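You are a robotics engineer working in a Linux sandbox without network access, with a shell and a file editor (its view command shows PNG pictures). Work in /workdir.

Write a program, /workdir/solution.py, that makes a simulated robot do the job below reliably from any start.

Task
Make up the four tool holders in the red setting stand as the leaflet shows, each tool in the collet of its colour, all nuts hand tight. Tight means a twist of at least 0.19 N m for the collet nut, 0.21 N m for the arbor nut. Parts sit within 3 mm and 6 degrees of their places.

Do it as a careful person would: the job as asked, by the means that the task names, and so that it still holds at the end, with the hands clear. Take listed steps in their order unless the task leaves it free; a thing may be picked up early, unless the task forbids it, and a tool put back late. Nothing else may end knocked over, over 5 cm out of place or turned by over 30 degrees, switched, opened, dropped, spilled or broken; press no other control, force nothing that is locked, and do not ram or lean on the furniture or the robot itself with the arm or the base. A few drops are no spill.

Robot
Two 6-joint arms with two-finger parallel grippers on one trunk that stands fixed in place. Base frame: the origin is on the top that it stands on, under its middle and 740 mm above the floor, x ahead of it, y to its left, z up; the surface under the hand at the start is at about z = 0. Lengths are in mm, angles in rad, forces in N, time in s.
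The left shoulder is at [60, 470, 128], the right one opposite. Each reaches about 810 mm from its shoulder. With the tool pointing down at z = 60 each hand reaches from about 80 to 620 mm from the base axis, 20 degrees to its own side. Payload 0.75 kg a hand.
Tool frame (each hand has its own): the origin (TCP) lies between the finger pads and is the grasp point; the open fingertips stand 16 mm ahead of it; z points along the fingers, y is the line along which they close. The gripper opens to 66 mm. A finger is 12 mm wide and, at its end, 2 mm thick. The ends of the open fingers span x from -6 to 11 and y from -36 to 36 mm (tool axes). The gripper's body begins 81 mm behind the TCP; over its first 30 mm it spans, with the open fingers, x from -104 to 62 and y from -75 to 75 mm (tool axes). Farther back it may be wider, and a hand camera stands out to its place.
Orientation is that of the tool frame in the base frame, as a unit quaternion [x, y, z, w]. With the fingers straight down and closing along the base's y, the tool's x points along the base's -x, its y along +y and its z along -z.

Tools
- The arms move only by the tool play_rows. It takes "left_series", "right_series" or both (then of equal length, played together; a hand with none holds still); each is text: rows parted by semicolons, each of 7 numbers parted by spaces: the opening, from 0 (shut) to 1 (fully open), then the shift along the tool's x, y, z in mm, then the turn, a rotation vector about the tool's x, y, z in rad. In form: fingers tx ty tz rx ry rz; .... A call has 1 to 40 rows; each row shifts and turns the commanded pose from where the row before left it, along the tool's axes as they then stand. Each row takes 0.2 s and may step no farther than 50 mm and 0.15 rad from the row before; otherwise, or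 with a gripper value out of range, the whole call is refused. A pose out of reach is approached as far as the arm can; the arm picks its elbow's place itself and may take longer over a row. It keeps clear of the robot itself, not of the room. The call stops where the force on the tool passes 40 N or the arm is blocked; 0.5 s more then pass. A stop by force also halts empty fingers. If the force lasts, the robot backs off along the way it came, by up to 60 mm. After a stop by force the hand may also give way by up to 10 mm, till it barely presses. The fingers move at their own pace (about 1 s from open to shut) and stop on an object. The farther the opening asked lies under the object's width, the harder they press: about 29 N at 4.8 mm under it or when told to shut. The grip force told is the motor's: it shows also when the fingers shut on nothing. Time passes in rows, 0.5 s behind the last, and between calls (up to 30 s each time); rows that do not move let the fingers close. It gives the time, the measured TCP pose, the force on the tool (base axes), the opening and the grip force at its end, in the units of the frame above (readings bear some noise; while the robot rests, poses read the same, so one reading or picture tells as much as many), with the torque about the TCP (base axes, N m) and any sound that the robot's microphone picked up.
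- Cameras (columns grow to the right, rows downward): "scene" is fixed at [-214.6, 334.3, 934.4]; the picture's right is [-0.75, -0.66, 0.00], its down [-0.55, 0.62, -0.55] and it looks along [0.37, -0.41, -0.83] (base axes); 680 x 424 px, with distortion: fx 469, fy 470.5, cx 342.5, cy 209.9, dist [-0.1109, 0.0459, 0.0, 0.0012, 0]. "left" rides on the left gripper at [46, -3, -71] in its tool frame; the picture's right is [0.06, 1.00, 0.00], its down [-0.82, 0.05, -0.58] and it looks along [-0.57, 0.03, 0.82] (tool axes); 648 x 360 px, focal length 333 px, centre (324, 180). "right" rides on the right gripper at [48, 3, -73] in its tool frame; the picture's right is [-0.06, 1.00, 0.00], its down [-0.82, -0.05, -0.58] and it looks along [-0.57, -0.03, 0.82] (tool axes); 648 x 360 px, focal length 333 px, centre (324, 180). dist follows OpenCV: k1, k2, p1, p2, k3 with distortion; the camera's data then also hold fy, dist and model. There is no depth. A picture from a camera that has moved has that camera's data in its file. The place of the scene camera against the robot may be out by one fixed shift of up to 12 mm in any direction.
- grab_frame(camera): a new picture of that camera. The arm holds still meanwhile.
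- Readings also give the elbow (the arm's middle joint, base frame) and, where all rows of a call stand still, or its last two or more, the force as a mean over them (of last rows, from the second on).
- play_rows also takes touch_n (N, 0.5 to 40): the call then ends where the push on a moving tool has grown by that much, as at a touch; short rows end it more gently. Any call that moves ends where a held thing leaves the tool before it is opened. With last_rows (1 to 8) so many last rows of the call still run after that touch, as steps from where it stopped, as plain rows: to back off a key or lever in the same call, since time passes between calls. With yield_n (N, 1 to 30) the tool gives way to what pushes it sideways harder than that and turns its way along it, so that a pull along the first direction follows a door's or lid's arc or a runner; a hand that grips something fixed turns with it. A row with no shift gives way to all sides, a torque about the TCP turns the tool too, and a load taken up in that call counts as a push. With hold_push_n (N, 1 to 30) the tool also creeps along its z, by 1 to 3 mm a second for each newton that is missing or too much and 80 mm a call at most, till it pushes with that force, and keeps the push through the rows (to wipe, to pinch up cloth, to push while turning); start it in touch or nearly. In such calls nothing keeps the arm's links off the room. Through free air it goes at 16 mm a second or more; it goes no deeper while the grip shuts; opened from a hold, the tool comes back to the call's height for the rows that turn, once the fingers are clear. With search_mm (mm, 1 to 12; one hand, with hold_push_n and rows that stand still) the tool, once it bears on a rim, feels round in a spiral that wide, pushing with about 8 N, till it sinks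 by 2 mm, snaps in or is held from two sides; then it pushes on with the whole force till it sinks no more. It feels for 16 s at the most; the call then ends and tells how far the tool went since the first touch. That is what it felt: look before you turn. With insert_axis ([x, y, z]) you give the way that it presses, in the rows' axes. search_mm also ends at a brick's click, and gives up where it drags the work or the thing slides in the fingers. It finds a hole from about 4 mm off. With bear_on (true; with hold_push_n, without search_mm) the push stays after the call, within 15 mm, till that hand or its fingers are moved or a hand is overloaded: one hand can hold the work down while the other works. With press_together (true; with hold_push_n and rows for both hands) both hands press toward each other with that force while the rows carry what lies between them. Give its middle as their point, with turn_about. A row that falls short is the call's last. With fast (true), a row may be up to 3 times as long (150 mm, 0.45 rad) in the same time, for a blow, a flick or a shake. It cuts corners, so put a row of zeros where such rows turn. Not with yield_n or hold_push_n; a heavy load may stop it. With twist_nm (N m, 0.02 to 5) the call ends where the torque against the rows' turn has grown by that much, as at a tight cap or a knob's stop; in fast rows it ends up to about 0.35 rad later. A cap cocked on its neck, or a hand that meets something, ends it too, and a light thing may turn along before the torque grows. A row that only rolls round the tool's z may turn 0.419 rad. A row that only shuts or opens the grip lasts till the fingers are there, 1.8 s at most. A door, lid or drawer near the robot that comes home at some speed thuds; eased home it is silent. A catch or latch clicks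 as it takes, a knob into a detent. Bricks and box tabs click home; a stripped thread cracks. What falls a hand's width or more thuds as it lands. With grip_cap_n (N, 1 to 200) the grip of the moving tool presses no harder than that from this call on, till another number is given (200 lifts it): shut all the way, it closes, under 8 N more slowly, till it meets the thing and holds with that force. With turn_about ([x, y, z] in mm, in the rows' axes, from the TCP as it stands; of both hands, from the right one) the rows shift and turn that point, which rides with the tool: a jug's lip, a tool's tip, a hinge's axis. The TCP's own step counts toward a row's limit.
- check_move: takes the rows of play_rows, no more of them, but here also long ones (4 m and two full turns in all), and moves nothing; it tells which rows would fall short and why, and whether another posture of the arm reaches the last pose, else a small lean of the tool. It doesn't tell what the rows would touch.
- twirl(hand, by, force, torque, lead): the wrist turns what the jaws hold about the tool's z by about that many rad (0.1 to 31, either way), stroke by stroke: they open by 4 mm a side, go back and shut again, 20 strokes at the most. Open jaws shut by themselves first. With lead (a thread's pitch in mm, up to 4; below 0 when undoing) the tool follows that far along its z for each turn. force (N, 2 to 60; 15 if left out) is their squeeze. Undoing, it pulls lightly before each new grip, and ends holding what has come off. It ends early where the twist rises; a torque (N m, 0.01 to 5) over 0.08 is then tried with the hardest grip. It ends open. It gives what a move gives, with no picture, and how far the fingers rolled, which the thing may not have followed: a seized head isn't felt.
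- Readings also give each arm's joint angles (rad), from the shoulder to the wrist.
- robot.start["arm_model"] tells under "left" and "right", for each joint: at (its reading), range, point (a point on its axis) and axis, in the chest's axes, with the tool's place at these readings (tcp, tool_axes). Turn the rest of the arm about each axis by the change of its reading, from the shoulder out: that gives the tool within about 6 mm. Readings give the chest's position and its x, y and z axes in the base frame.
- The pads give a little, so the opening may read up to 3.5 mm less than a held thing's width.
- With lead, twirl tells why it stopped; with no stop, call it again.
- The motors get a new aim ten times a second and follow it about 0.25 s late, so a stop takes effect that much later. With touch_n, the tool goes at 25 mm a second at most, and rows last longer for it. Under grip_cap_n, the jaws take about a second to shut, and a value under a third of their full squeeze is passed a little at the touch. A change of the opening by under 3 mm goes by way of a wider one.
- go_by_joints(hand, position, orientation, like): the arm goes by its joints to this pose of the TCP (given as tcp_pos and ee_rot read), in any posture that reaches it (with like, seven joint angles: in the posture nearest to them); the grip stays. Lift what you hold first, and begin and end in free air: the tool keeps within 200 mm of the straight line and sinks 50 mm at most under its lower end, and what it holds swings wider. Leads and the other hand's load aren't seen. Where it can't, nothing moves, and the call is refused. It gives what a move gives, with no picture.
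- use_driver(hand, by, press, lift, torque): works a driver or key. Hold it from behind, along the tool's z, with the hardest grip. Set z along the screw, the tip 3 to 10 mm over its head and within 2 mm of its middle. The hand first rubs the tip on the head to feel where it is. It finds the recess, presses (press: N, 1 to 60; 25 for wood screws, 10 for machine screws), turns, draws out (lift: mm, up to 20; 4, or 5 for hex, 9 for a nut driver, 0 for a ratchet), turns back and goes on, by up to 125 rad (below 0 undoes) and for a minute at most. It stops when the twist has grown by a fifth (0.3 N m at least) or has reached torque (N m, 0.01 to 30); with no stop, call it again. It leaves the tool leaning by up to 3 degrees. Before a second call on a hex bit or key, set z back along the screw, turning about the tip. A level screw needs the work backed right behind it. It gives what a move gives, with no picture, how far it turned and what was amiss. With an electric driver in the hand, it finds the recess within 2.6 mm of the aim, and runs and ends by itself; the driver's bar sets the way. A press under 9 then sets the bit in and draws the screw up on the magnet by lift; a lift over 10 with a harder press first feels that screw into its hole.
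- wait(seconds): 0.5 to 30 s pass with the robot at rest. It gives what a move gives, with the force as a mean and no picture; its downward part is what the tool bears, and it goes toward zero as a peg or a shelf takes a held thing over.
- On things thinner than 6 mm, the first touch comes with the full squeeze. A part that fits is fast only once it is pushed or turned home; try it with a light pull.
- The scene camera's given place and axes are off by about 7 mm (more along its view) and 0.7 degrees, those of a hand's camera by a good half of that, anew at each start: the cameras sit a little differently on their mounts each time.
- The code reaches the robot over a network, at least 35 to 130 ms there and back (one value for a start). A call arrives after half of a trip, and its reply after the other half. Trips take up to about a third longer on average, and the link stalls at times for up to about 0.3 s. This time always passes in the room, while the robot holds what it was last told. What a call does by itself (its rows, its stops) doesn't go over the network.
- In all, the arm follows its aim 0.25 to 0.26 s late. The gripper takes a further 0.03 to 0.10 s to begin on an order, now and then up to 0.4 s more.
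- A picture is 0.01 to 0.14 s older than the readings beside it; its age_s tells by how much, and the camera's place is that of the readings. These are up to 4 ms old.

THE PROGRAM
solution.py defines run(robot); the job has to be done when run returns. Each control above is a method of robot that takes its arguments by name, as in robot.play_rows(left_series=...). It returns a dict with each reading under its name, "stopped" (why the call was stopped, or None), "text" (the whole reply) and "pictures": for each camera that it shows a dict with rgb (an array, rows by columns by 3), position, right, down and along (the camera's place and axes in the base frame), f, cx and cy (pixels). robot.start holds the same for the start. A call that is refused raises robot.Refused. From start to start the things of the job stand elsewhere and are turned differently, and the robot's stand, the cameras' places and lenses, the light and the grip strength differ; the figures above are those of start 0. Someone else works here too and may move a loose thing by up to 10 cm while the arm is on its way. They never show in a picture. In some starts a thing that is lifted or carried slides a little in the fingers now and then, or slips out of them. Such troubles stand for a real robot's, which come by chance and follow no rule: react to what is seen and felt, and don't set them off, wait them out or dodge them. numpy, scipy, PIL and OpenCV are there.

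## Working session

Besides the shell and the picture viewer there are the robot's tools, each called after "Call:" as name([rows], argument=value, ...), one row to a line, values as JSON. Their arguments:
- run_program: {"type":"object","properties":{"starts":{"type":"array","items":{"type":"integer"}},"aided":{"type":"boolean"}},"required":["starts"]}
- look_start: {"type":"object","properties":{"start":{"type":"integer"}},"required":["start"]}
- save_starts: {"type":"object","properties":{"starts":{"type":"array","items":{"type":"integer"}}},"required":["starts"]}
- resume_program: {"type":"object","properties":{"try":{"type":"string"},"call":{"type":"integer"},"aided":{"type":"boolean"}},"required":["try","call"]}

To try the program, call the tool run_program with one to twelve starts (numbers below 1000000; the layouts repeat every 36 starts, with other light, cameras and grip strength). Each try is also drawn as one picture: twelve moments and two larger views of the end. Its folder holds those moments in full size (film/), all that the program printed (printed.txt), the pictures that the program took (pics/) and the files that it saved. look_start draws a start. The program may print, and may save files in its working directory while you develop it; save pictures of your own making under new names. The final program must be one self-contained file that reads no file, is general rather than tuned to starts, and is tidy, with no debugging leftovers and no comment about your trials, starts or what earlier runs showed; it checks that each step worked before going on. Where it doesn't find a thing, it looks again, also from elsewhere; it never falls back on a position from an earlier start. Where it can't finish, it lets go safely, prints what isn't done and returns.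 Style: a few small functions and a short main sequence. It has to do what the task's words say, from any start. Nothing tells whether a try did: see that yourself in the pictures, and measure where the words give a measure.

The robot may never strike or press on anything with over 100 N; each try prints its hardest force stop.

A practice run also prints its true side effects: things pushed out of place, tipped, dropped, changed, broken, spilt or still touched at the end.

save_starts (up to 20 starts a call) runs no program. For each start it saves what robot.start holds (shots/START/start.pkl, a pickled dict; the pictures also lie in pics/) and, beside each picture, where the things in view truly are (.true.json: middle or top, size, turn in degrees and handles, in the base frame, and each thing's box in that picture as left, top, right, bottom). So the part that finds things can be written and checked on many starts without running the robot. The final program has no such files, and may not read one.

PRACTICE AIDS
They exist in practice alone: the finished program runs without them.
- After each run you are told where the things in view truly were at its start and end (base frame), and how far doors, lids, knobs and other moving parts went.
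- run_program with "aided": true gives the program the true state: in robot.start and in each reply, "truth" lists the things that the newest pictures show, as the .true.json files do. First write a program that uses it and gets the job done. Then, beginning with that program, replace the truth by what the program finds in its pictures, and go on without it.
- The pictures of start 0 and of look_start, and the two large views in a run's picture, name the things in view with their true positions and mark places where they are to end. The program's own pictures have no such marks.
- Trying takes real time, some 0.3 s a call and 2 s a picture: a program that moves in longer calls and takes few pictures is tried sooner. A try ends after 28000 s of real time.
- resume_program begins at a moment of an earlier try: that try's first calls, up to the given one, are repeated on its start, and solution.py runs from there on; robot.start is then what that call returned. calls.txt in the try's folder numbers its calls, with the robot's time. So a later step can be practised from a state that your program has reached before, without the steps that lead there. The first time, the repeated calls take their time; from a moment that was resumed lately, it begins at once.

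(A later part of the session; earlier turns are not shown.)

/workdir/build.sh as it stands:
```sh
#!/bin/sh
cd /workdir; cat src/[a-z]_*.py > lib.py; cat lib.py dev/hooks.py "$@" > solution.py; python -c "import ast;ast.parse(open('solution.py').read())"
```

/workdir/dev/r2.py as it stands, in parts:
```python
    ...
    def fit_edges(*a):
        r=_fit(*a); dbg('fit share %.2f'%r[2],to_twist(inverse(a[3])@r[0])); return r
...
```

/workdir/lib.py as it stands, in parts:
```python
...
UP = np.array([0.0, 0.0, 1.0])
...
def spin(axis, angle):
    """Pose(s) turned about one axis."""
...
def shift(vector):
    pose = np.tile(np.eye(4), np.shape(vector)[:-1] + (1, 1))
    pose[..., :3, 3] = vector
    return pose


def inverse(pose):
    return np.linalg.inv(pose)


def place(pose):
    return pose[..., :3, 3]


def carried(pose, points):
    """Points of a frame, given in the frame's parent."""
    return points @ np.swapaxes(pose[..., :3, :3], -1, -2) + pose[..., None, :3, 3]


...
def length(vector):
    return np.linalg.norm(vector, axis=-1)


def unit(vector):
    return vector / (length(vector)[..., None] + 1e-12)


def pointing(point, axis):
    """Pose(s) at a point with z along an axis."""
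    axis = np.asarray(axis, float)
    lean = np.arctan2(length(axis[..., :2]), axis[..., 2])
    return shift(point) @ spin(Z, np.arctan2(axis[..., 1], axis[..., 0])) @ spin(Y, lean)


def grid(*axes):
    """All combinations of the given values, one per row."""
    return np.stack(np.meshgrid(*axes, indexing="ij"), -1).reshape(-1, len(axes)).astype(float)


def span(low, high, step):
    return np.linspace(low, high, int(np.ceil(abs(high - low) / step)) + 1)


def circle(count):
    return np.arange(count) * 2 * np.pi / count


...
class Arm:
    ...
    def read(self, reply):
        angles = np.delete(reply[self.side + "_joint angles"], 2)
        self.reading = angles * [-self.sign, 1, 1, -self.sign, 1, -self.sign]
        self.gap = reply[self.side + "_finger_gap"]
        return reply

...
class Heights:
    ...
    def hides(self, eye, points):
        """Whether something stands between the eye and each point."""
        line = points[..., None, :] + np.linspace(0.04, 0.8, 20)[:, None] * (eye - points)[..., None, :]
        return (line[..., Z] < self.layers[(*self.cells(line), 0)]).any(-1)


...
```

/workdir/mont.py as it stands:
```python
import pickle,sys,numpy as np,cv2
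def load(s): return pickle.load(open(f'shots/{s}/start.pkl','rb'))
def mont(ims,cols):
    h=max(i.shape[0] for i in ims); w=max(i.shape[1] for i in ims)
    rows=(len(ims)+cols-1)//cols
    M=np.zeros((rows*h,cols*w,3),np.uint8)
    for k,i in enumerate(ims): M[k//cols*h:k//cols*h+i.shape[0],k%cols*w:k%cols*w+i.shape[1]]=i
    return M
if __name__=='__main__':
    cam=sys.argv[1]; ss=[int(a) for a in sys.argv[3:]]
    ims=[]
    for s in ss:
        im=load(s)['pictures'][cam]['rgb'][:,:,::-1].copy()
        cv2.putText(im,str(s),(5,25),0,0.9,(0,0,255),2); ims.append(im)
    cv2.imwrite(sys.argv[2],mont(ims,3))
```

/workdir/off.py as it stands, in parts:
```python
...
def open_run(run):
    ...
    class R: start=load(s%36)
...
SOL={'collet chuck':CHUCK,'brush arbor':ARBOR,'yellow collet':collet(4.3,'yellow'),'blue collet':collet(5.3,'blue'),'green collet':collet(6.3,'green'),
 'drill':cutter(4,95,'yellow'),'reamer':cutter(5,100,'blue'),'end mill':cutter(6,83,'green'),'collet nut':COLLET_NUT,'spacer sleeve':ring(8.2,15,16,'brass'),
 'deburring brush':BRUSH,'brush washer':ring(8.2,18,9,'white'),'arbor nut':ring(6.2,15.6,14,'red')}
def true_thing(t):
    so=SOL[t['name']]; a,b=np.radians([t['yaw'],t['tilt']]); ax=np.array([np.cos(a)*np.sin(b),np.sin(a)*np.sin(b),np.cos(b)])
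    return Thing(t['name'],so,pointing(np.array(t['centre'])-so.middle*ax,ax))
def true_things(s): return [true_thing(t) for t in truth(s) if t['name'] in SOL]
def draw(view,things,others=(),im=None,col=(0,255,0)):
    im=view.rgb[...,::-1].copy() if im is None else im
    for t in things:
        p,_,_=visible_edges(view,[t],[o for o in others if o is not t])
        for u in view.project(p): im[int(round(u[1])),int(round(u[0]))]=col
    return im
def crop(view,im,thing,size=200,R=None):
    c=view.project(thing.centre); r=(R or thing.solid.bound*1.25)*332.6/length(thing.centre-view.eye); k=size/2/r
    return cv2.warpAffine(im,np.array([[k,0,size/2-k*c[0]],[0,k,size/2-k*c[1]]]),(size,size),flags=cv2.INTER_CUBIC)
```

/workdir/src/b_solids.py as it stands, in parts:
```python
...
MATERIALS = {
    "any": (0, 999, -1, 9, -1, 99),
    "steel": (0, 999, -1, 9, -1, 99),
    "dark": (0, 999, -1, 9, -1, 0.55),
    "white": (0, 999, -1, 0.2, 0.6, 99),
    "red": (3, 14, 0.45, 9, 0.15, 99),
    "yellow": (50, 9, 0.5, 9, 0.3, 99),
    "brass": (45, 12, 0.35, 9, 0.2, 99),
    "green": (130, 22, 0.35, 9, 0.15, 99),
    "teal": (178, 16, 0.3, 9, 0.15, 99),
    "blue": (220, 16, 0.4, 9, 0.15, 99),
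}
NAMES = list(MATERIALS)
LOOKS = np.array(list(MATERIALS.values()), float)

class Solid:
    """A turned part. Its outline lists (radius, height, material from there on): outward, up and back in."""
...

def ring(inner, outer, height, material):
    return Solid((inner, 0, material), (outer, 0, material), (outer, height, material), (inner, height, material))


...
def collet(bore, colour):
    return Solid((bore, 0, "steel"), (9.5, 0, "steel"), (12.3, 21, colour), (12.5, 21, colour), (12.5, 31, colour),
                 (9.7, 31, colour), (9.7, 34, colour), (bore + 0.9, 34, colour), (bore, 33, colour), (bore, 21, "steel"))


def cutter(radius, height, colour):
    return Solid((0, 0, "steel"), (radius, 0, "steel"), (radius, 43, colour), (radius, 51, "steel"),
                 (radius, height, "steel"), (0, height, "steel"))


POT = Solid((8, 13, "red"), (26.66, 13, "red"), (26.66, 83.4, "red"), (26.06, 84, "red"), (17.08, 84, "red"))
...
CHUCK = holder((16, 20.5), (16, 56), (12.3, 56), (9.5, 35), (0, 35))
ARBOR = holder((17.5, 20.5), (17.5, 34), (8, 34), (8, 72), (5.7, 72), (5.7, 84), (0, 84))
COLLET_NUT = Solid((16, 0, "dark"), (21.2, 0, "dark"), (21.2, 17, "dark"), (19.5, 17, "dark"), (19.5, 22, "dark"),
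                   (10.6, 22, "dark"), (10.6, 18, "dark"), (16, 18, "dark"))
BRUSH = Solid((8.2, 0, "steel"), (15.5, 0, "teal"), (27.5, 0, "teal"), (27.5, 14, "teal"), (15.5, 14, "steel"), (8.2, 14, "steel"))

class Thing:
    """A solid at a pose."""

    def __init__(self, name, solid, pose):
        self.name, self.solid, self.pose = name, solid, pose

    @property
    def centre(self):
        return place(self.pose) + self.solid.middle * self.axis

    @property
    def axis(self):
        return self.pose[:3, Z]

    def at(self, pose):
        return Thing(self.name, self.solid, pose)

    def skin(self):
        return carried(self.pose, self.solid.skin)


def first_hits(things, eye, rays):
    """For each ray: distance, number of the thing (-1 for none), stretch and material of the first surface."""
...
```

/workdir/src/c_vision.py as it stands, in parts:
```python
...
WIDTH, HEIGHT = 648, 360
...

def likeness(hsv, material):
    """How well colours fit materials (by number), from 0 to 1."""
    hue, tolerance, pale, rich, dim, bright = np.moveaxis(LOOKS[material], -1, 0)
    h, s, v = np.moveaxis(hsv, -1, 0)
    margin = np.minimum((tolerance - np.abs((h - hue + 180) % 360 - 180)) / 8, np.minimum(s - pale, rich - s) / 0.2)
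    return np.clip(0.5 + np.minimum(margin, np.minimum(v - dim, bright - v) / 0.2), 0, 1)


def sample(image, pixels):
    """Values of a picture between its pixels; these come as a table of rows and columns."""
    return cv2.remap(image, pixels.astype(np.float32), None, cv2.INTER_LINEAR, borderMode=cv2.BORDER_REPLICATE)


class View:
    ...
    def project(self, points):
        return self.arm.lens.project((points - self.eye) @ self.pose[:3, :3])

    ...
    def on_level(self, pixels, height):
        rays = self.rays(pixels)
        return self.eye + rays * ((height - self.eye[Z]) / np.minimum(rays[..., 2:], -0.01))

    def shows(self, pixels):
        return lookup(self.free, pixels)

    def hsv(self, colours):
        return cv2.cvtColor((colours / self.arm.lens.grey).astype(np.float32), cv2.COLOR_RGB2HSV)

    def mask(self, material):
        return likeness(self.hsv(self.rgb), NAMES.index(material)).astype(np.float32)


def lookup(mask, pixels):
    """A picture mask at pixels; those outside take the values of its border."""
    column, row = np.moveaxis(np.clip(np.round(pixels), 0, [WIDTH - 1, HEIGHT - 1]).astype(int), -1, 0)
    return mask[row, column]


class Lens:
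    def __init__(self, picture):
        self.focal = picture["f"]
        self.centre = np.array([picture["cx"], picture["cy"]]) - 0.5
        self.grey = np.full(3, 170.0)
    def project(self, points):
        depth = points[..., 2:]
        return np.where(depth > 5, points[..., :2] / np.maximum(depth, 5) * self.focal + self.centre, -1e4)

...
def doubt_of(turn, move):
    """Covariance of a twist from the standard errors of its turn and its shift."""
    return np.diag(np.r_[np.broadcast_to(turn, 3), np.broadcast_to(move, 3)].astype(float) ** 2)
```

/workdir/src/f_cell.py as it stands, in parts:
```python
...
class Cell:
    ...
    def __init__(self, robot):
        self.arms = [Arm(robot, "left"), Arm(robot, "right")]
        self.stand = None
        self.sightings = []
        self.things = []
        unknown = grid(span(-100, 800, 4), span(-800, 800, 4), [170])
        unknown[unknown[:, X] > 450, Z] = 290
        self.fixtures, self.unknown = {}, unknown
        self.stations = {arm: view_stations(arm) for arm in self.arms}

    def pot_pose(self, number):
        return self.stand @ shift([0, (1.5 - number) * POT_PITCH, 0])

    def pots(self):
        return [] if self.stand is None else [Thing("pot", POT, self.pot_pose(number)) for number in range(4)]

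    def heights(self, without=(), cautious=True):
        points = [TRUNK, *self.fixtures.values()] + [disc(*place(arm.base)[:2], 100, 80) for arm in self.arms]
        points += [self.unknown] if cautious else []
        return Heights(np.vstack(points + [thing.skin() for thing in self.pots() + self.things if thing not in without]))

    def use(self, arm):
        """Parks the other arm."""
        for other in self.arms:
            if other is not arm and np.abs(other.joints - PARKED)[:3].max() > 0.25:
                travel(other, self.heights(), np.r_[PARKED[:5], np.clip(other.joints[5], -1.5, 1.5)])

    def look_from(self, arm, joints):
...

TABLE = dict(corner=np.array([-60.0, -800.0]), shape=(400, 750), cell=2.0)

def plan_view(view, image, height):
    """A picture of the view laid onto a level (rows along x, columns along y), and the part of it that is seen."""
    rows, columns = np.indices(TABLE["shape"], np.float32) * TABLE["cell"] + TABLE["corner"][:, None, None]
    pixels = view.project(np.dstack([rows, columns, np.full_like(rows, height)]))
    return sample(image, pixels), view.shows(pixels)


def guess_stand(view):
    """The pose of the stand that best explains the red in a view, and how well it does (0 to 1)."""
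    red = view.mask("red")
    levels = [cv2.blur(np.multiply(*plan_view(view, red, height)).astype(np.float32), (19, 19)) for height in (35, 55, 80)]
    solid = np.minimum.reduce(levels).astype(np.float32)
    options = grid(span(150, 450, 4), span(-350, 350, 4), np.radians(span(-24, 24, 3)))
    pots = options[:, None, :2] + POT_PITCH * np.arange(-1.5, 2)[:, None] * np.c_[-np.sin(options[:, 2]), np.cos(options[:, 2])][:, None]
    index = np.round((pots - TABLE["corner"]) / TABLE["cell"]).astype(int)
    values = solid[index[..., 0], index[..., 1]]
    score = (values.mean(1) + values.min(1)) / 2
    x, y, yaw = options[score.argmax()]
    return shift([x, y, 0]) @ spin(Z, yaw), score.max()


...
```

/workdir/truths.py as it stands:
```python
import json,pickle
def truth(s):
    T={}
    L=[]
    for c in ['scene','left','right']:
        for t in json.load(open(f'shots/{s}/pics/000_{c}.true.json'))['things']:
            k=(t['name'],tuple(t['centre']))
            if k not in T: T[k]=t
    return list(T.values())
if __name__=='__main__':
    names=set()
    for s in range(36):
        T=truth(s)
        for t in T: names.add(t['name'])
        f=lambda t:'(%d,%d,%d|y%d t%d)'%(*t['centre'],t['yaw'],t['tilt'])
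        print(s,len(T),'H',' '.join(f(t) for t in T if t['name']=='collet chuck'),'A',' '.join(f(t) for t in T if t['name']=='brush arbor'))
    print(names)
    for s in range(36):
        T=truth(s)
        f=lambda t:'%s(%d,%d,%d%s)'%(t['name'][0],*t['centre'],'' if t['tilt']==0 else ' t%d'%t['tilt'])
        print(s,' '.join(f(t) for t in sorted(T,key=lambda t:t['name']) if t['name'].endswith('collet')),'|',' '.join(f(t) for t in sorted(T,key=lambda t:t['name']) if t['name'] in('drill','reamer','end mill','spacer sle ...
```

View /workdir/tmp/a.png

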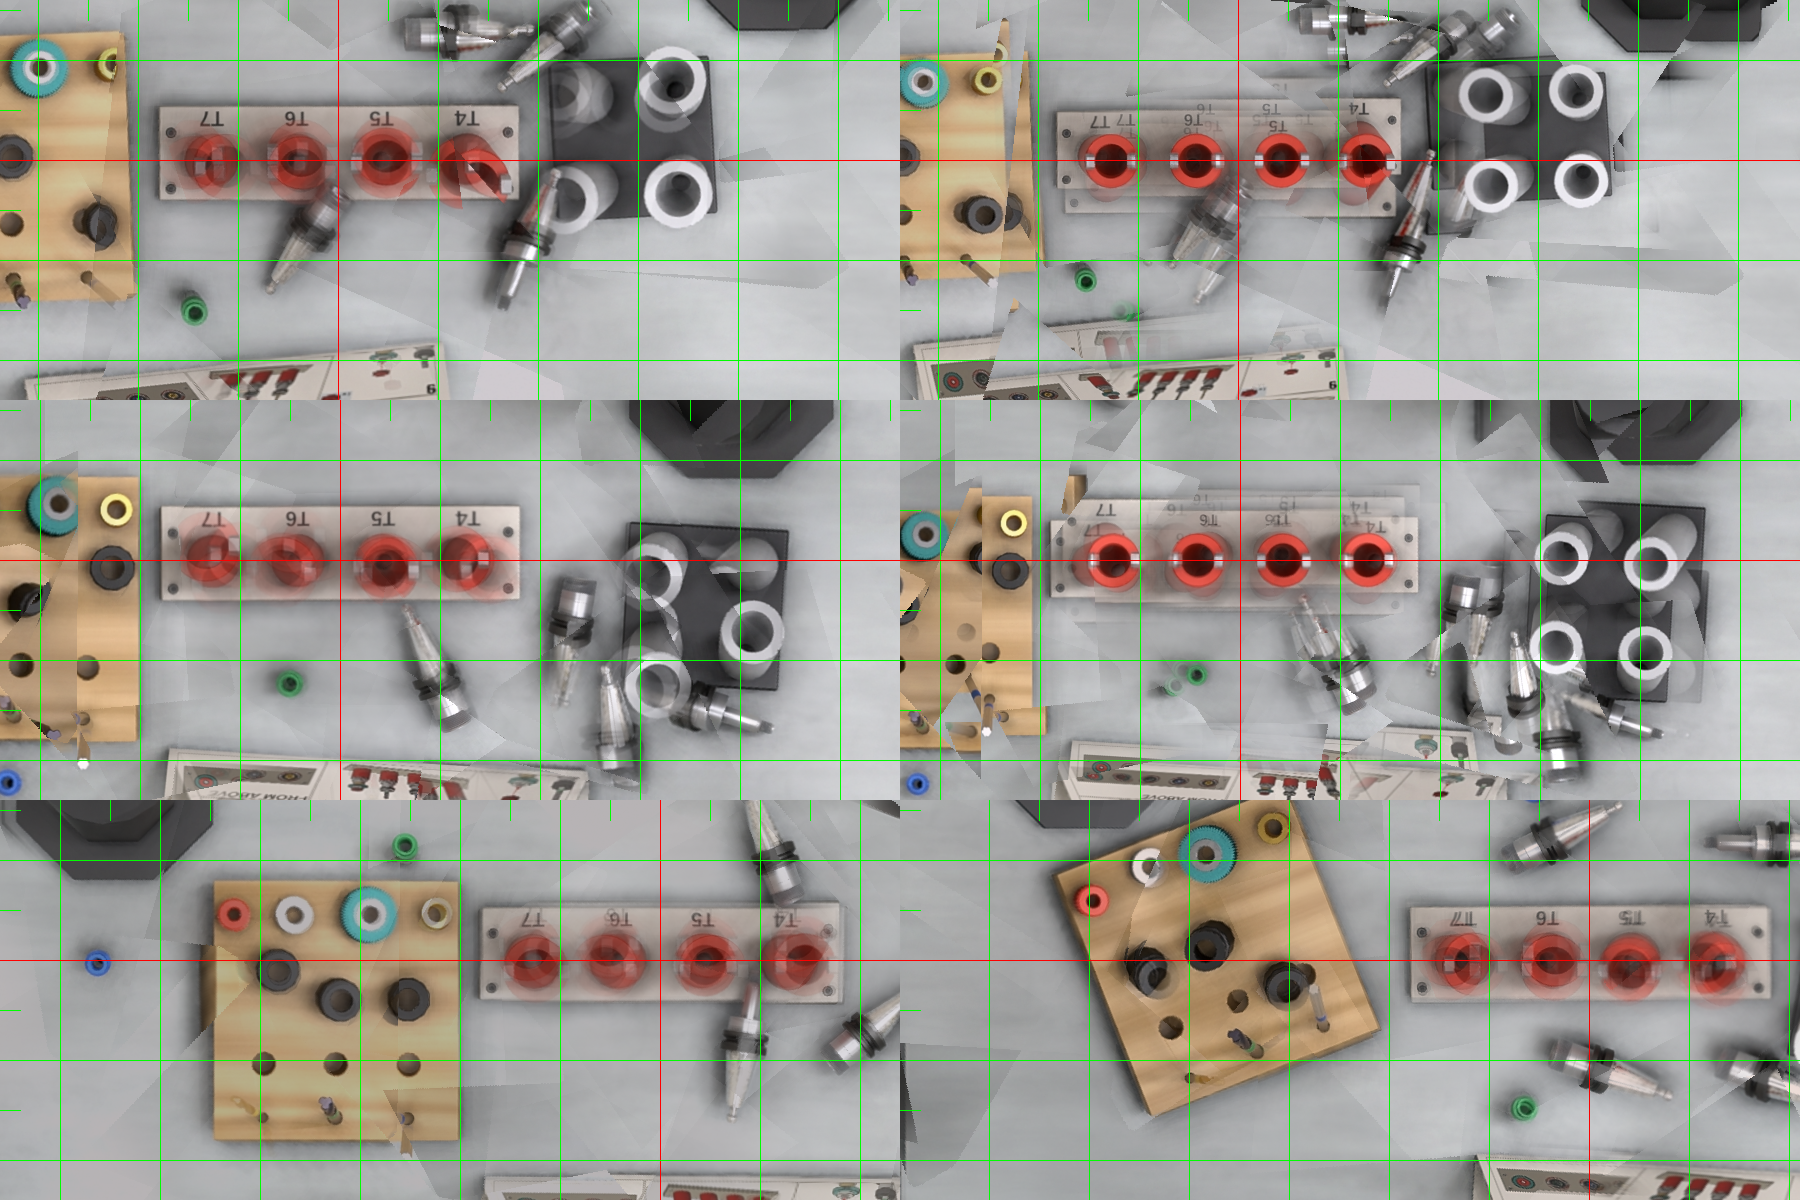

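```bash
cd /workdir; python - <<'E'
s=open('src/b_solids.py').read()
s=s.replace('''    "red": (3, 14, 0.45, 9, 0.15, 99),
    "yellow": (50, 9, 0.5, 9, 0.3, 99),
    "brass": (45, 12, 0.35, 9, 0.2, 99),
    "green": (130, 22, 0.35, 9, 0.15, 99),
    "teal": (178, 16, 0.3, 9, 0.15, 99),
    "blue": (220, 16, 0.4, 9, 0.15, 99),
''','''    "red": (4, 14, 0.45, 9, 0.15, 99),
    "wood": (32, 10, 0.22, 0.6, 0.5, 99),
    "yellow": (52, 14, 0.45, 9, 0.45, 99),
    "brass": (40, 15, 0.5, 9, 0.2, 99),
    "green": (125, 32, 0.28, 9, 0.15, 99),
    "teal": (180, 14, 0.25, 9, 0.15, 99),
    "blue": (224, 18, 0.3, 9, 0.15, 99),
''')
s=s.replace('''def ring(inner, outer, height, material):
    return Solid((inner, 0, material), (outer, 0, material), (outer, height, material), (inner, height, material))
''','''def ring(inner, outer, height, wall, face):
    return Solid((inner, 0, face), (outer, 0, wall), (outer, height, face), (inner, height, wall))
''')
a=s.index('class Thing:')
s=s[:a].rstrip('\n')+'''
RACK_POT = Solid((8, 10, "any"), (26.5, 10, "any"), (26.5, 80, "white"), (17.3, 80, "any"))
RACK_PITCH = 90.0


class Kind:
    """A kind of part. Its mark is a patch of one material (or its hole): where on the axis it lies, and its radius."""

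    def __init__(self, name, solid, count, mark, mark_height, mark_radius):
        self.name, self.solid, self.count = name, solid, count
        self.mark, self.mark_height, self.mark_radius = mark, mark_height, mark_radius


KINDS = {kind.name: kind for kind in [
    Kind("brush", BRUSH, 1, "teal", 12, 28),
    Kind("arbor nut", ring(6.2, 15.6, 14, "red", "red"), 1, "red", 10, 16),
    Kind("yellow collet", collet(4.3, "yellow"), 1, "yellow", 28, 12),
    Kind("blue collet", collet(5.3, "blue"), 1, "blue", 28, 12),
    Kind("green collet", collet(6.3, "green"), 1, "green", 28, 12),
    Kind("collet nut", COLLET_NUT, 3, "dark", 14, 22),
    Kind("washer", ring(8.4, 18, 9, "steel", "white"), 1, "hole", 9, 8),
    Kind("spacer", ring(8.6, 15, 16, "brass", "steel"), 1, "hole", 16, 8),
    Kind("reamer", cutter(5, 100, "blue"), 1, "blue", 47, 5),
    Kind("end mill", cutter(6, 83, "green"), 1, "green", 47, 5),
    Kind("drill", cutter(4, 95, "yellow"), 1, "yellow", 47, 4),
    Kind("arbor", ARBOR, 1, "dark", 10, 15),
    Kind("chuck", CHUCK, 3, "dark", 10, 15),
]}
HOLDERS, CUTTERS = ("chuck", "arbor"), ("drill", "reamer", "end mill")


'''+s[a:]
open('src/b_solids.py','w').write(s)
s=open('off.py').read()
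a=s.index('SOL={'); b=s.index('def true_thing(')
s=s[:a]+"NM={'collet chuck':'chuck','brush arbor':'arbor','spacer sleeve':'spacer','deburring brush':'brush','brush washer':'washer'}\n"+s[b:]
s=s.replace("so=SOL[t['name']]","so=KINDS[NM.get(t['name'],t['name'])].solid").replace("Thing(t['name'],so","Thing(NM.get(t['name'],t['name']),so").replace("if t['name'] in SOL","if NM.get(t['name'],t['name']) in KINDS")
open('off.py','w').write(s)

s=open('src/f_cell.py').read()
a=s.index('TABLE = dict'); b=s.index('def guess_stand')
s=s[:a]+s[b:]
s=s.replace('''    levels = [cv2.blur(np.multiply(*plan_view(view, red, height)).astype(np.float32), (19, 19)) for height in (35, 55, 80)]
    solid = np.minimum.reduce(levels).astype(np.float32)
''','''    solid = np.minimum.reduce([cv2.blur(view.plan(red * view.free, height), (19, 19)) for height in (35, 55, 80)])
''')
s=s.replace('''    index = np.round((pots - TABLE["corner"]) / TABLE["cell"]).astype(int)
    values = solid[index[..., 0], index[..., 1]]
''','''    values = solid[plan_cells(pots)]
''')
open('src/f_cell.py','w').write(s)
s=open('src/c_vision.py').read()
s=s.replace('''def likeness(''','''# Plans of the table have rows along x and columns along y.
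PLAN_CORNER, PLAN_SHAPE, PLAN_CELL = np.array([-120.0, -860.0]), (440, 820), 2.0


def plan_cells(points):
    index = np.clip(np.round((points[..., :2] - PLAN_CORNER) / PLAN_CELL), 0, np.array(PLAN_SHAPE) - 1).astype(int)
    return index[..., 0], index[..., 1]


def plan_points(marked, height):
    """The marked cells of a plan as points on a level."""
    cells = np.argwhere(marked)
    return np.c_[cells * PLAN_CELL + PLAN_CORNER, np.full(len(cells), height)]


def likeness(''')
s=s.replace('''    def mask(self, material):
        return likeness(self.hsv(self.rgb), NAMES.index(material)).astype(np.float32)
''','''    def mask(self, material):
        return likeness(self.hsv(self.rgb), NAMES.index(material))

    def plan(self, image, height):
        """A picture of this view, laid onto a level; zero where it is not seen or too far off."""
        lens = self.arm.lens
        level = np.array([[0, PLAN_CELL, PLAN_CORNER[X]], [PLAN_CELL, 0, PLAN_CORNER[Y]], [0, 0, height], [0, 0, 1]])
        onto = np.array([[lens.focal, 0, lens.centre[0]], [0, lens.focal, lens.centre[1]], [0, 0, 1]]) @ inverse(self.pose)[:3] @ level
        plan = cv2.warpPerspective(image.astype(np.float32), onto, PLAN_SHAPE[::-1], flags=cv2.INTER_LINEAR | cv2.WARP_INVERSE_MAP)
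        rows, columns = np.ogrid[:PLAN_SHAPE[0], :PLAN_SHAPE[1]]
        below = (self.eye[:2] - PLAN_CORNER) / PLAN_CELL
        near = (rows - below[X]) ** 2 + (columns - below[Y]) ** 2 < (1.6 * (self.eye[Z] - height) / PLAN_CELL) ** 2
        return plan * (near & (onto[2, 0] * columns + onto[2, 1] * rows + onto[2, 2] > 0))
''')
open('src/c_vision.py','w').write(s)
s=open('src/b_solids.py').read()
s=s.replace("LOOKS = np.array(list(MATERIALS.values()), float)","LOOKS = np.array(list(MATERIALS.values()), np.float32)")
open('src/b_solids.py','w').write(s)
E
cat > src/g_find.py <<'E'
# ---------------------------------------------------------------- finding the fixtures

BOARD_TOP = 24.0
BOARD_SIZE = np.array([260.0, 244.0])
TOOL_HOLES = np.array([[108.0, y, 8] for y in (-72, 0, 72)])
LEAFLET_LEAN, LEAFLET_WIDTH, LEAFLET_HEIGHT = np.radians(30), 420.0, 268.0


def slab(pose, low, high, top):
    return carried(pose, grid(span(low[X], high[X], 3), span(low[Y], high[Y], 3), [top]))


def printed_points(views):
    """Places of the small features that several views share beyond the stand."""
    sift, features, points = cv2.SIFT_create(600), [], [np.zeros((0, 3))]
    for view in views:
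        beyond = view.on_level(np.dstack(np.indices((HEIGHT, WIDTH))[::-1]), 0)[..., X] > 420
        keys, looks = sift.detectAndCompute(cv2.cvtColor(view.rgb, cv2.COLOR_RGB2GRAY), (beyond & view.free).astype(np.uint8))
        if len(keys) < 20:
            continue
        rays, looks = view.rays(np.array([key.pt for key in keys])), unit(looks)
        for eye, other_rays, other_looks in features:
            alike = looks @ other_looks.T
            match = alike.argmax(1)
            mutual = (alike.argmax(0)[match] == np.arange(len(match))) & (alike.max(1) > 0.85)
            own, other = rays[mutual], other_rays[match[mutual]]
            normal = np.cross(own, other)
            reach = (np.cross(eye - view.eye, other) * normal).sum(1) / (length(normal) ** 2 + 1e-12)
            meet = (np.abs(unit(normal) @ (eye - view.eye)) < 2) & (length(normal) > 0.15) & (reach > 50)
            points.append((view.eye + reach[:, None] * own)[meet])
        features.append((view.eye, rays, looks))
    return np.vstack(points)


def find_leaflet(views):
    """Points on top of the leaflet and its prop, or None."""
    points = printed_points(views)
    points = points[(np.abs(points - [580, 0, 145]) < [220, 650, 130]).all(1)]
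    on_sheet, best = points[:0], None
    for yaw in np.radians(span(-30, 30, 0.5)):
        turned = carried(spin(Z, -yaw), points)
        foot = turned[:, X] - np.tan(LEAFLET_LEAN) * turned[:, Z]
        line = np.convolve(np.bincount(np.clip(foot, 0, 999).astype(int), minlength=9), np.ones(5), "same").argmax()
        if np.sum(np.abs(foot - line) < 3) > len(on_sheet):
            on_sheet, best = turned[np.abs(foot - line) < 3], spin(Z, yaw) @ shift([line, 0, 0])
    if len(on_sheet) < 40:
        return None
    across = np.sort(on_sheet[:, Y])
    first = np.argmax(np.searchsorted(across, across + LEAFLET_WIDTH - 20) - np.arange(len(across)))
    across = across[(across >= across[first]) & (across < across[first] + LEAFLET_WIDTH - 20)]
    cover = grid(span(-4, 230, 3), span(across[-2] - LEAFLET_WIDTH + 5, across[1] + LEAFLET_WIDTH - 5, 3), [0])
    cover[:, Z] = np.clip((cover[:, X] + 4) / np.tan(LEAFLET_LEAN), 6, LEAFLET_HEIGHT)
    return carried(best, cover)


def consensus(views, images, height):
    """The mean of the views' images on a level, steep and near views counting most, and the weight behind it."""
    rows, columns = np.ogrid[:PLAN_SHAPE[0], :PLAN_SHAPE[1]]
    total, weights = 0, 1e-6
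    for view, image in zip(views, images):
        below, drop = (view.eye[:2] - PLAN_CORNER) / PLAN_CELL, (view.eye[Z] - height) / PLAN_CELL
        weight = (drop ** 2 / ((rows - below[X]) ** 2 + (columns - below[Y]) ** 2 + drop ** 2)).astype(np.float32) ** 3
        total = total + view.plan(image * view.free, height) * weight
        weights = weights + view.plan(view.free, height) * weight
    return (total / weights).astype(np.float32), weights


def find_board(views):
    """The pose of the wooden board, or None."""
    wood, weight = consensus(views, (view.mask("wood") for view in views), BOARD_TOP)
    gain = ((wood - 0.35) * (weight > 0.02)).astype(np.float32)
    best, best_score = None, 0.2 * BOARD_SIZE.prod() / PLAN_CELL ** 2
    for yaw in np.radians(span(-44, 44, 1)):
        outline = carried(spin(Z, yaw), np.array([[-1, -1, 0], [1, -1, 0], [1, 1, 0], [-1, 1, 0]]) * np.r_[BOARD_SIZE / 2, 0])
        shape = cv2.fillConvexPoly(np.zeros((181, 181), np.float32), np.round(outline[:, [Y, X]] / PLAN_CELL + 90).astype(np.int32), 1)
        score = cv2.filter2D(gain, -1, shape, borderType=cv2.BORDER_CONSTANT) * BOARD_SIZE.prod() / PLAN_CELL ** 2 / shape.sum()
        if score.max() > best_score:
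            best, best_score = shift(plan_points(score == score.max(), 0)[0]) @ spin(Z, yaw), score.max()
    return best


def find_rack(views):
    """The pose of the rack of white pots, or None."""
    bright, weight = consensus(views, (np.minimum(view.hsv(view.rgb)[..., 2], 1.15) * view.mask("white") for view in views), RACK_POT.top)
    radius = np.hypot(*np.ogrid[-20:21, -20:21]) * PLAN_CELL
    bands = [((radius > low) & (radius < high)).astype(np.float32) for low, high in ((10, 15), (19, 25), (29, 35))]
    inner, rim, outer = (cv2.filter2D(bright, -1, band / band.sum()) for band in bands)
    rims = (rim - np.maximum(inner, outer)) * (weight > 0.05)
    places = plan_points((rims > 0.1) & (rims == cv2.dilate(rims, np.ones((3, 3)))), 0)
    corners = grid([0, RACK_PITCH], [0, RACK_PITCH], [0])
    poses = (shift(places)[:, None] @ spin(Z, circle(240))).reshape(-1, 4, 4)
    scores = np.sort(rims[plan_cells(carried(poses, corners))], 1)[:, 1:].mean(1)
    return poses[scores.argmax()] @ shift([RACK_PITCH / 2, RACK_PITCH / 2, 0]) if np.any(scores > 0.12) else None


# ---------------------------------------------------------------- finding the parts

def marks(view, kind):
    """Pixels that may show the mark of a kind of part."""
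    level, radius = 30.0, kind.mark_radius / PLAN_CELL
    image = -np.minimum(view.hsv(view.rgb)[..., 2], 1.2) if kind.mark == "hole" else view.mask(kind.mark)
    plan, seen = view.plan(image * view.free, level), view.plan(view.free, level)
    inner, outer = (cv2.GaussianBlur(plan, (0, 0), k * radius) / (cv2.GaussianBlur(seen, (0, 0), k * radius) + 1e-3) for k in (0.65, 1.3))
    contrast = (inner - outer) * (seen > 0.99)
    size = 2 * int(max(radius, 4)) + 1
    return view.project(plan_points((contrast > 0.11) & (contrast == cv2.dilate(contrast, np.ones((size, size)))), level))


def colour_fit(views, thing, others):
    """How well the views show the thing's materials where they should be (0 to 1)."""
    fits = []
    for view in views:
        pixels = view.project(thing.skin()[::len(thing.solid.skin) // 400 + 1])
        pixels = pixels[view.shows(pixels)]
        _, which, _, material = first_hits([thing] + others, view.eye, view.rays(pixels))
        telling = (which == 0) & (material > NAMES.index("steel"))
        if telling.any():
            fits.extend(likeness(view.hsv(sample(view.rgb, pixels[telling][None]))[0], material[telling]))
    return np.mean(fits) if len(fits) > 3 else 0.5


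def fitted(views, thing, others, doubt, windows):
    """The thing moved onto its edges, and how well it then matches the views (0 to 1)."""
    middle = thing.pose @ shift(thing.solid.middle * UP)
    pose, _, share = fit_edges(views, [thing], others, middle, doubt, windows)
    thing = thing.at(pose @ shift(-thing.solid.middle * UP))
    return thing, share * min(1.0, colour_fit(views, thing, others) / 0.7)


def resting_doubt(thing):
    """How far off a first guess at a resting thing may be."""
    if abs(thing.axis[Z]) > 0.95:
        return doubt_of(0.03, [8, 8, 3])
    return doubt_of([0.2, 0.12, 0.01], [5, 8, 8])


def guesses(cell, view, kind, pixel, unusual):
    """Poses in which a part could rest with its mark at the pixel: the usual ones, or the others."""
    solid, around = kind.solid, [(np.cos(a), np.sin(a), 0) for a in circle(18)]
    lying = [(axis, solid.radius) for axis in around]
    standing = [(UP, kind.mark_height - solid.bottom)]
    if kind.name in HOLDERS:
        leaning = [(unit(axis + rise * UP), height) for axis in around for rise, height in ((-0.3, 30), (0.4, 35), (1.1, 60))]
        ways = leaning + [(UP, RACK_POT.top + 11)] if unusual else lying
    elif kind.name in CUTTERS:
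        ways = lying if unusual else [(UP, kind.mark_height + TOOL_HOLES[0, Z] - BOARD_TOP)]
    else:
        ways = lying + [(-UP, solid.top - kind.mark_height)] if unusual else standing
    poses = []
    for axis, height in ways:
        point = view.on_level(pixel, height + BOARD_TOP)
        if not cell.on_board(point):
            point = view.on_level(pixel, height)
        poses.append(pointing(point - kind.mark_height * np.asarray(axis), axis))
    return [Thing(kind.name, solid, pose) for pose in poses]


def best_guess(view, options, others):
    """Fits all the options roughly and the best of them closely."""
    pixel = view.arm.lens.focal / length(options[0].centre - view.eye)
    for windows, keep in (((max(4, 6 * pixel),), 4), ((max(3, 4 * pixel), 2.5, 2), 1)):
        results = sorted((fitted([view], thing, others, resting_doubt(thing), windows) for thing in options), key=lambda r: -r[1])
        options = [thing for thing, _ in results[:keep]]
    return results[0]


def views_of(thing, views, heights, count=3):
    """The nearest views that show most of a thing."""
    points = thing.skin()[::len(thing.solid.skin) // 30]
    good = [view for view in views if view.eye[Z] > 0.5 * length(view.eye - thing.centre)
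            and np.mean(view.shows(view.project(points)) & ~heights.hides(view.eye, points + 3 * UP)) > 0.6]
    return sorted(good, key=lambda view: length(view.eye - thing.centre))[:count]


def recognise(cell, views, kind, known, unusual=False):
    """Parts of a kind in the views, apart from the known things: pairs of thing and match, the best first."""
    heights = cell.heights(without=cell.things, cautious=False)
    spots = [(view, pixel, view.on_level(pixel, 30)) for view in views for pixel in marks(view, kind)]
    found, failed = [], []
    for view, pixel, point in sorted(spots, key=lambda spot: length(spot[2] - spot[0].eye) ** 2 / spot[0].eye[Z]):
        taken = known + [thing for thing, match in found if match > 0.45]
        if first_hits(taken, view.eye, view.rays(pixel + grid([-3, 0, 3], [-3, 0, 3])))[1].min() >= 0:
            continue
        if heights.hides(view.eye, point + 10 * UP) and not unusual or sum(length(point - other) < 15 for other in failed) > 1:
            continue
        failed.append(point)
        thing, match = best_guess(view, guesses(cell, view, kind, pixel, unusual), known)
        if match > 0.25:
            found.append(fitted(views_of(thing, views, heights) or [view], thing, known, resting_doubt(thing), (4, 2.5, 2)))
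    return sorted(found, key=lambda result: -result[1])


E
python - <<'E'
s=open('/workdir/src/f_cell.py').read()
s=s.replace('''        self.stand = None
''','''        self.stand, self.board, self.rack = None, None, None
''')
s=s.replace('''    def pots(self):
        return [] if self.stand is None else [Thing("pot", POT, self.pot_pose(number)) for number in range(4)]
''','''    def pots(self):
        return [] if self.stand is None else [Thing("pot", POT, self.pot_pose(number)) for number in range(4)]

    def rack_pots(self):
        places = [] if self.rack is None else grid([-0.5, 0.5], [-0.5, 0.5], [0]) * RACK_PITCH
        return [Thing("rack", RACK_POT, self.rack @ shift(point)) for point in places]

    def around(self, without=()):
        """All known solids."""
        return self.pots() + self.rack_pots() + [thing for thing in self.things if thing not in without]

    def on_board(self, point):
        return self.board is not None and (np.abs(carried(inverse(self.board), point[None])[0, :2]) < BOARD_SIZE / 2).all()
''')
s=s.replace("for thing in self.pots() + self.things if thing not in without]","for thing in self.around(without)]")
open('/workdir/src/f_cell.py','w').write(s)
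E
./build.sh dev/r2.py; cat > t18.py <<'E'
from off import *
import sys
for s in map(int,sys.argv[1:]):
    cell,views=open_run(f'011_start{s}'); T=true_things(s); t0=time.time(); views=[v for v in views if v.gap>60]
    cell.fixtures['leaflet']=find_leaflet(views); t1=time.time(); cell.board=find_board(views); t2=time.time(); cell.rack=find_rack(views); t3=time.time()
    tools=[t for t in T if t.name in CUTTERS]
    print('start',s,'times %.1f %.1f %.1f'%(t1-t0,t2-t1,t3-t2),'holes',[min(length(carried(cell.board,TOOL_HOLES)[:,:2]-t.centre[:2])).round(1) for t in tools],'rack',place(cell.rack) if cell.rack is not None else None)
    for kind in KINDS.values():
        t0=time.time(); R=recognise(cell,views,kind,cell.around()); out=[]
        for t,m in R[:kind.count+2]:
            d=min([(length(t.centre-o.centre),o.name) for o in T]); out.append('%.2f%s'%(m,'' if d[0]<9 and d[1]==kind.name else '(%s %.0f)'%(d[1][:6],d[0]) if d[0]<40 else '(x)'))
        cell.things+=[t for t,m in R[:kind.count] if m>0.3]
        print('   %-13s %.1fs'%(kind.name,time.time()-t0),*out)
E
python t18.py 0 5
```

```text
start 0 times 1.5 1.1 0.3 holes [np.float64(4.1), np.float64(4.2), np.float64(3.8)] rack [268.58 323.29   0.  ]
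   brush         0.9s 0.58
   arbor nut     0.7s 0.67(x)
   yellow collet 0.6s 0.67
   blue collet   0.6s 0.71
   green collet  0.6s 0.73
   collet nut    2.2s 0.62 0.61 0.60 0.60 0.58
   washer        3.9s 0.93 0.93 0.43(x)
   spacer        3.7s 0.57 0.56
   reamer        0.5s 0.34 0.33 0.31
   end mill      0.4s 0.27 0.27 0.12(green  15)
   drill         0.5s 0.06(x)
   arbor         24.5s 0.34(x) 0.34(x) 0.28(x)
   chuck         23.1s 0.31(x) 0.30(x) 0.28 0.28(x) 0.27(x)
start 5 times 1.2 1.0 0.3 holes [np.float64(1.4), np.float64(1.4), np.float64(1.4)] rack [291.61 442.67   0.  ]
   brush         1.0s 0.55
   arbor nut     0.7s 0.66(x) 0.65(x)
   yellow collet 0.6s 0.52
   blue collet   0.6s 0.69
   green collet  0.6s 0.61 0.60
   collet nut    2.1s 0.68 0.57 0.54 0.53 0.26(x)
   washer        3.6s 0.89 0.89 0.41(x)
   spacer        3.3s 0.74 0.72
   reamer        0.5s 0.21 0.20 0.20
   end mill      0.5s 0.13 0.12 0.12
   drill         0.6s 0.32 0.31 0.26
   arbor         22.0s 0.43(x) 0.38(arbor 24) 0.29(arbor 24)
   chuck         20.8s 0.44(x) 0.37(x) 0.33(x) 0.33(x) 0.32(x)
```

```bash
cd /workdir; cat > t19.py <<'E'
from off import *
import sys
cell,views=open_run('011_start0'); T=true_things(0); views=[v for v in views if v.gap>60]
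cell.fixtures['leaflet']=find_leaflet(views); cell.board=find_board(views); cell.rack=find_rack(views); ims=[]
H=cell.heights(cautious=False)
t=[t for t in T if t.name=='chuck'][0]
for v in views_of(t,views,H,2)+views_of([t for t in T if t.name=='arbor'][0],views,H,2):
    im=v.rgb[...,::-1].copy(); draw(v,cell.rack_pots(),cell.around(),im,(255,0,0))
    for px in marks(v,KINDS['chuck']):
        cv2.circle(im,tuple(px.astype(int)),3,(0,0,255),-1); th,m=best_guess(v,guesses(cell,v,KINDS['chuck'],px,False),cell.around())
        cv2.putText(im,'%.2f'%m,tuple(px.astype(int)),0,0.4,(0,255,255),1)
        if m>0.2: draw(v,[th],[],im)
    ims.append(im)
c=[]
for s in (0,5,3):
  cell,views=open_run(f'011_start{s}'); T=true_things(s); views=[v for v in views if v.gap>60]
  for t in T:
    if t.name in CUTTERS:
        for v in views_of(t,views,H,2): c.append(crop(v,v.rgb[...,::-1].copy(),t,144,60))
ims=mont(ims,2); c=mont(c,9)
cv2.imwrite('tmp/a.png',np.vstack([ims,c]))
E
python t19.py
```

```text
(no output)
```

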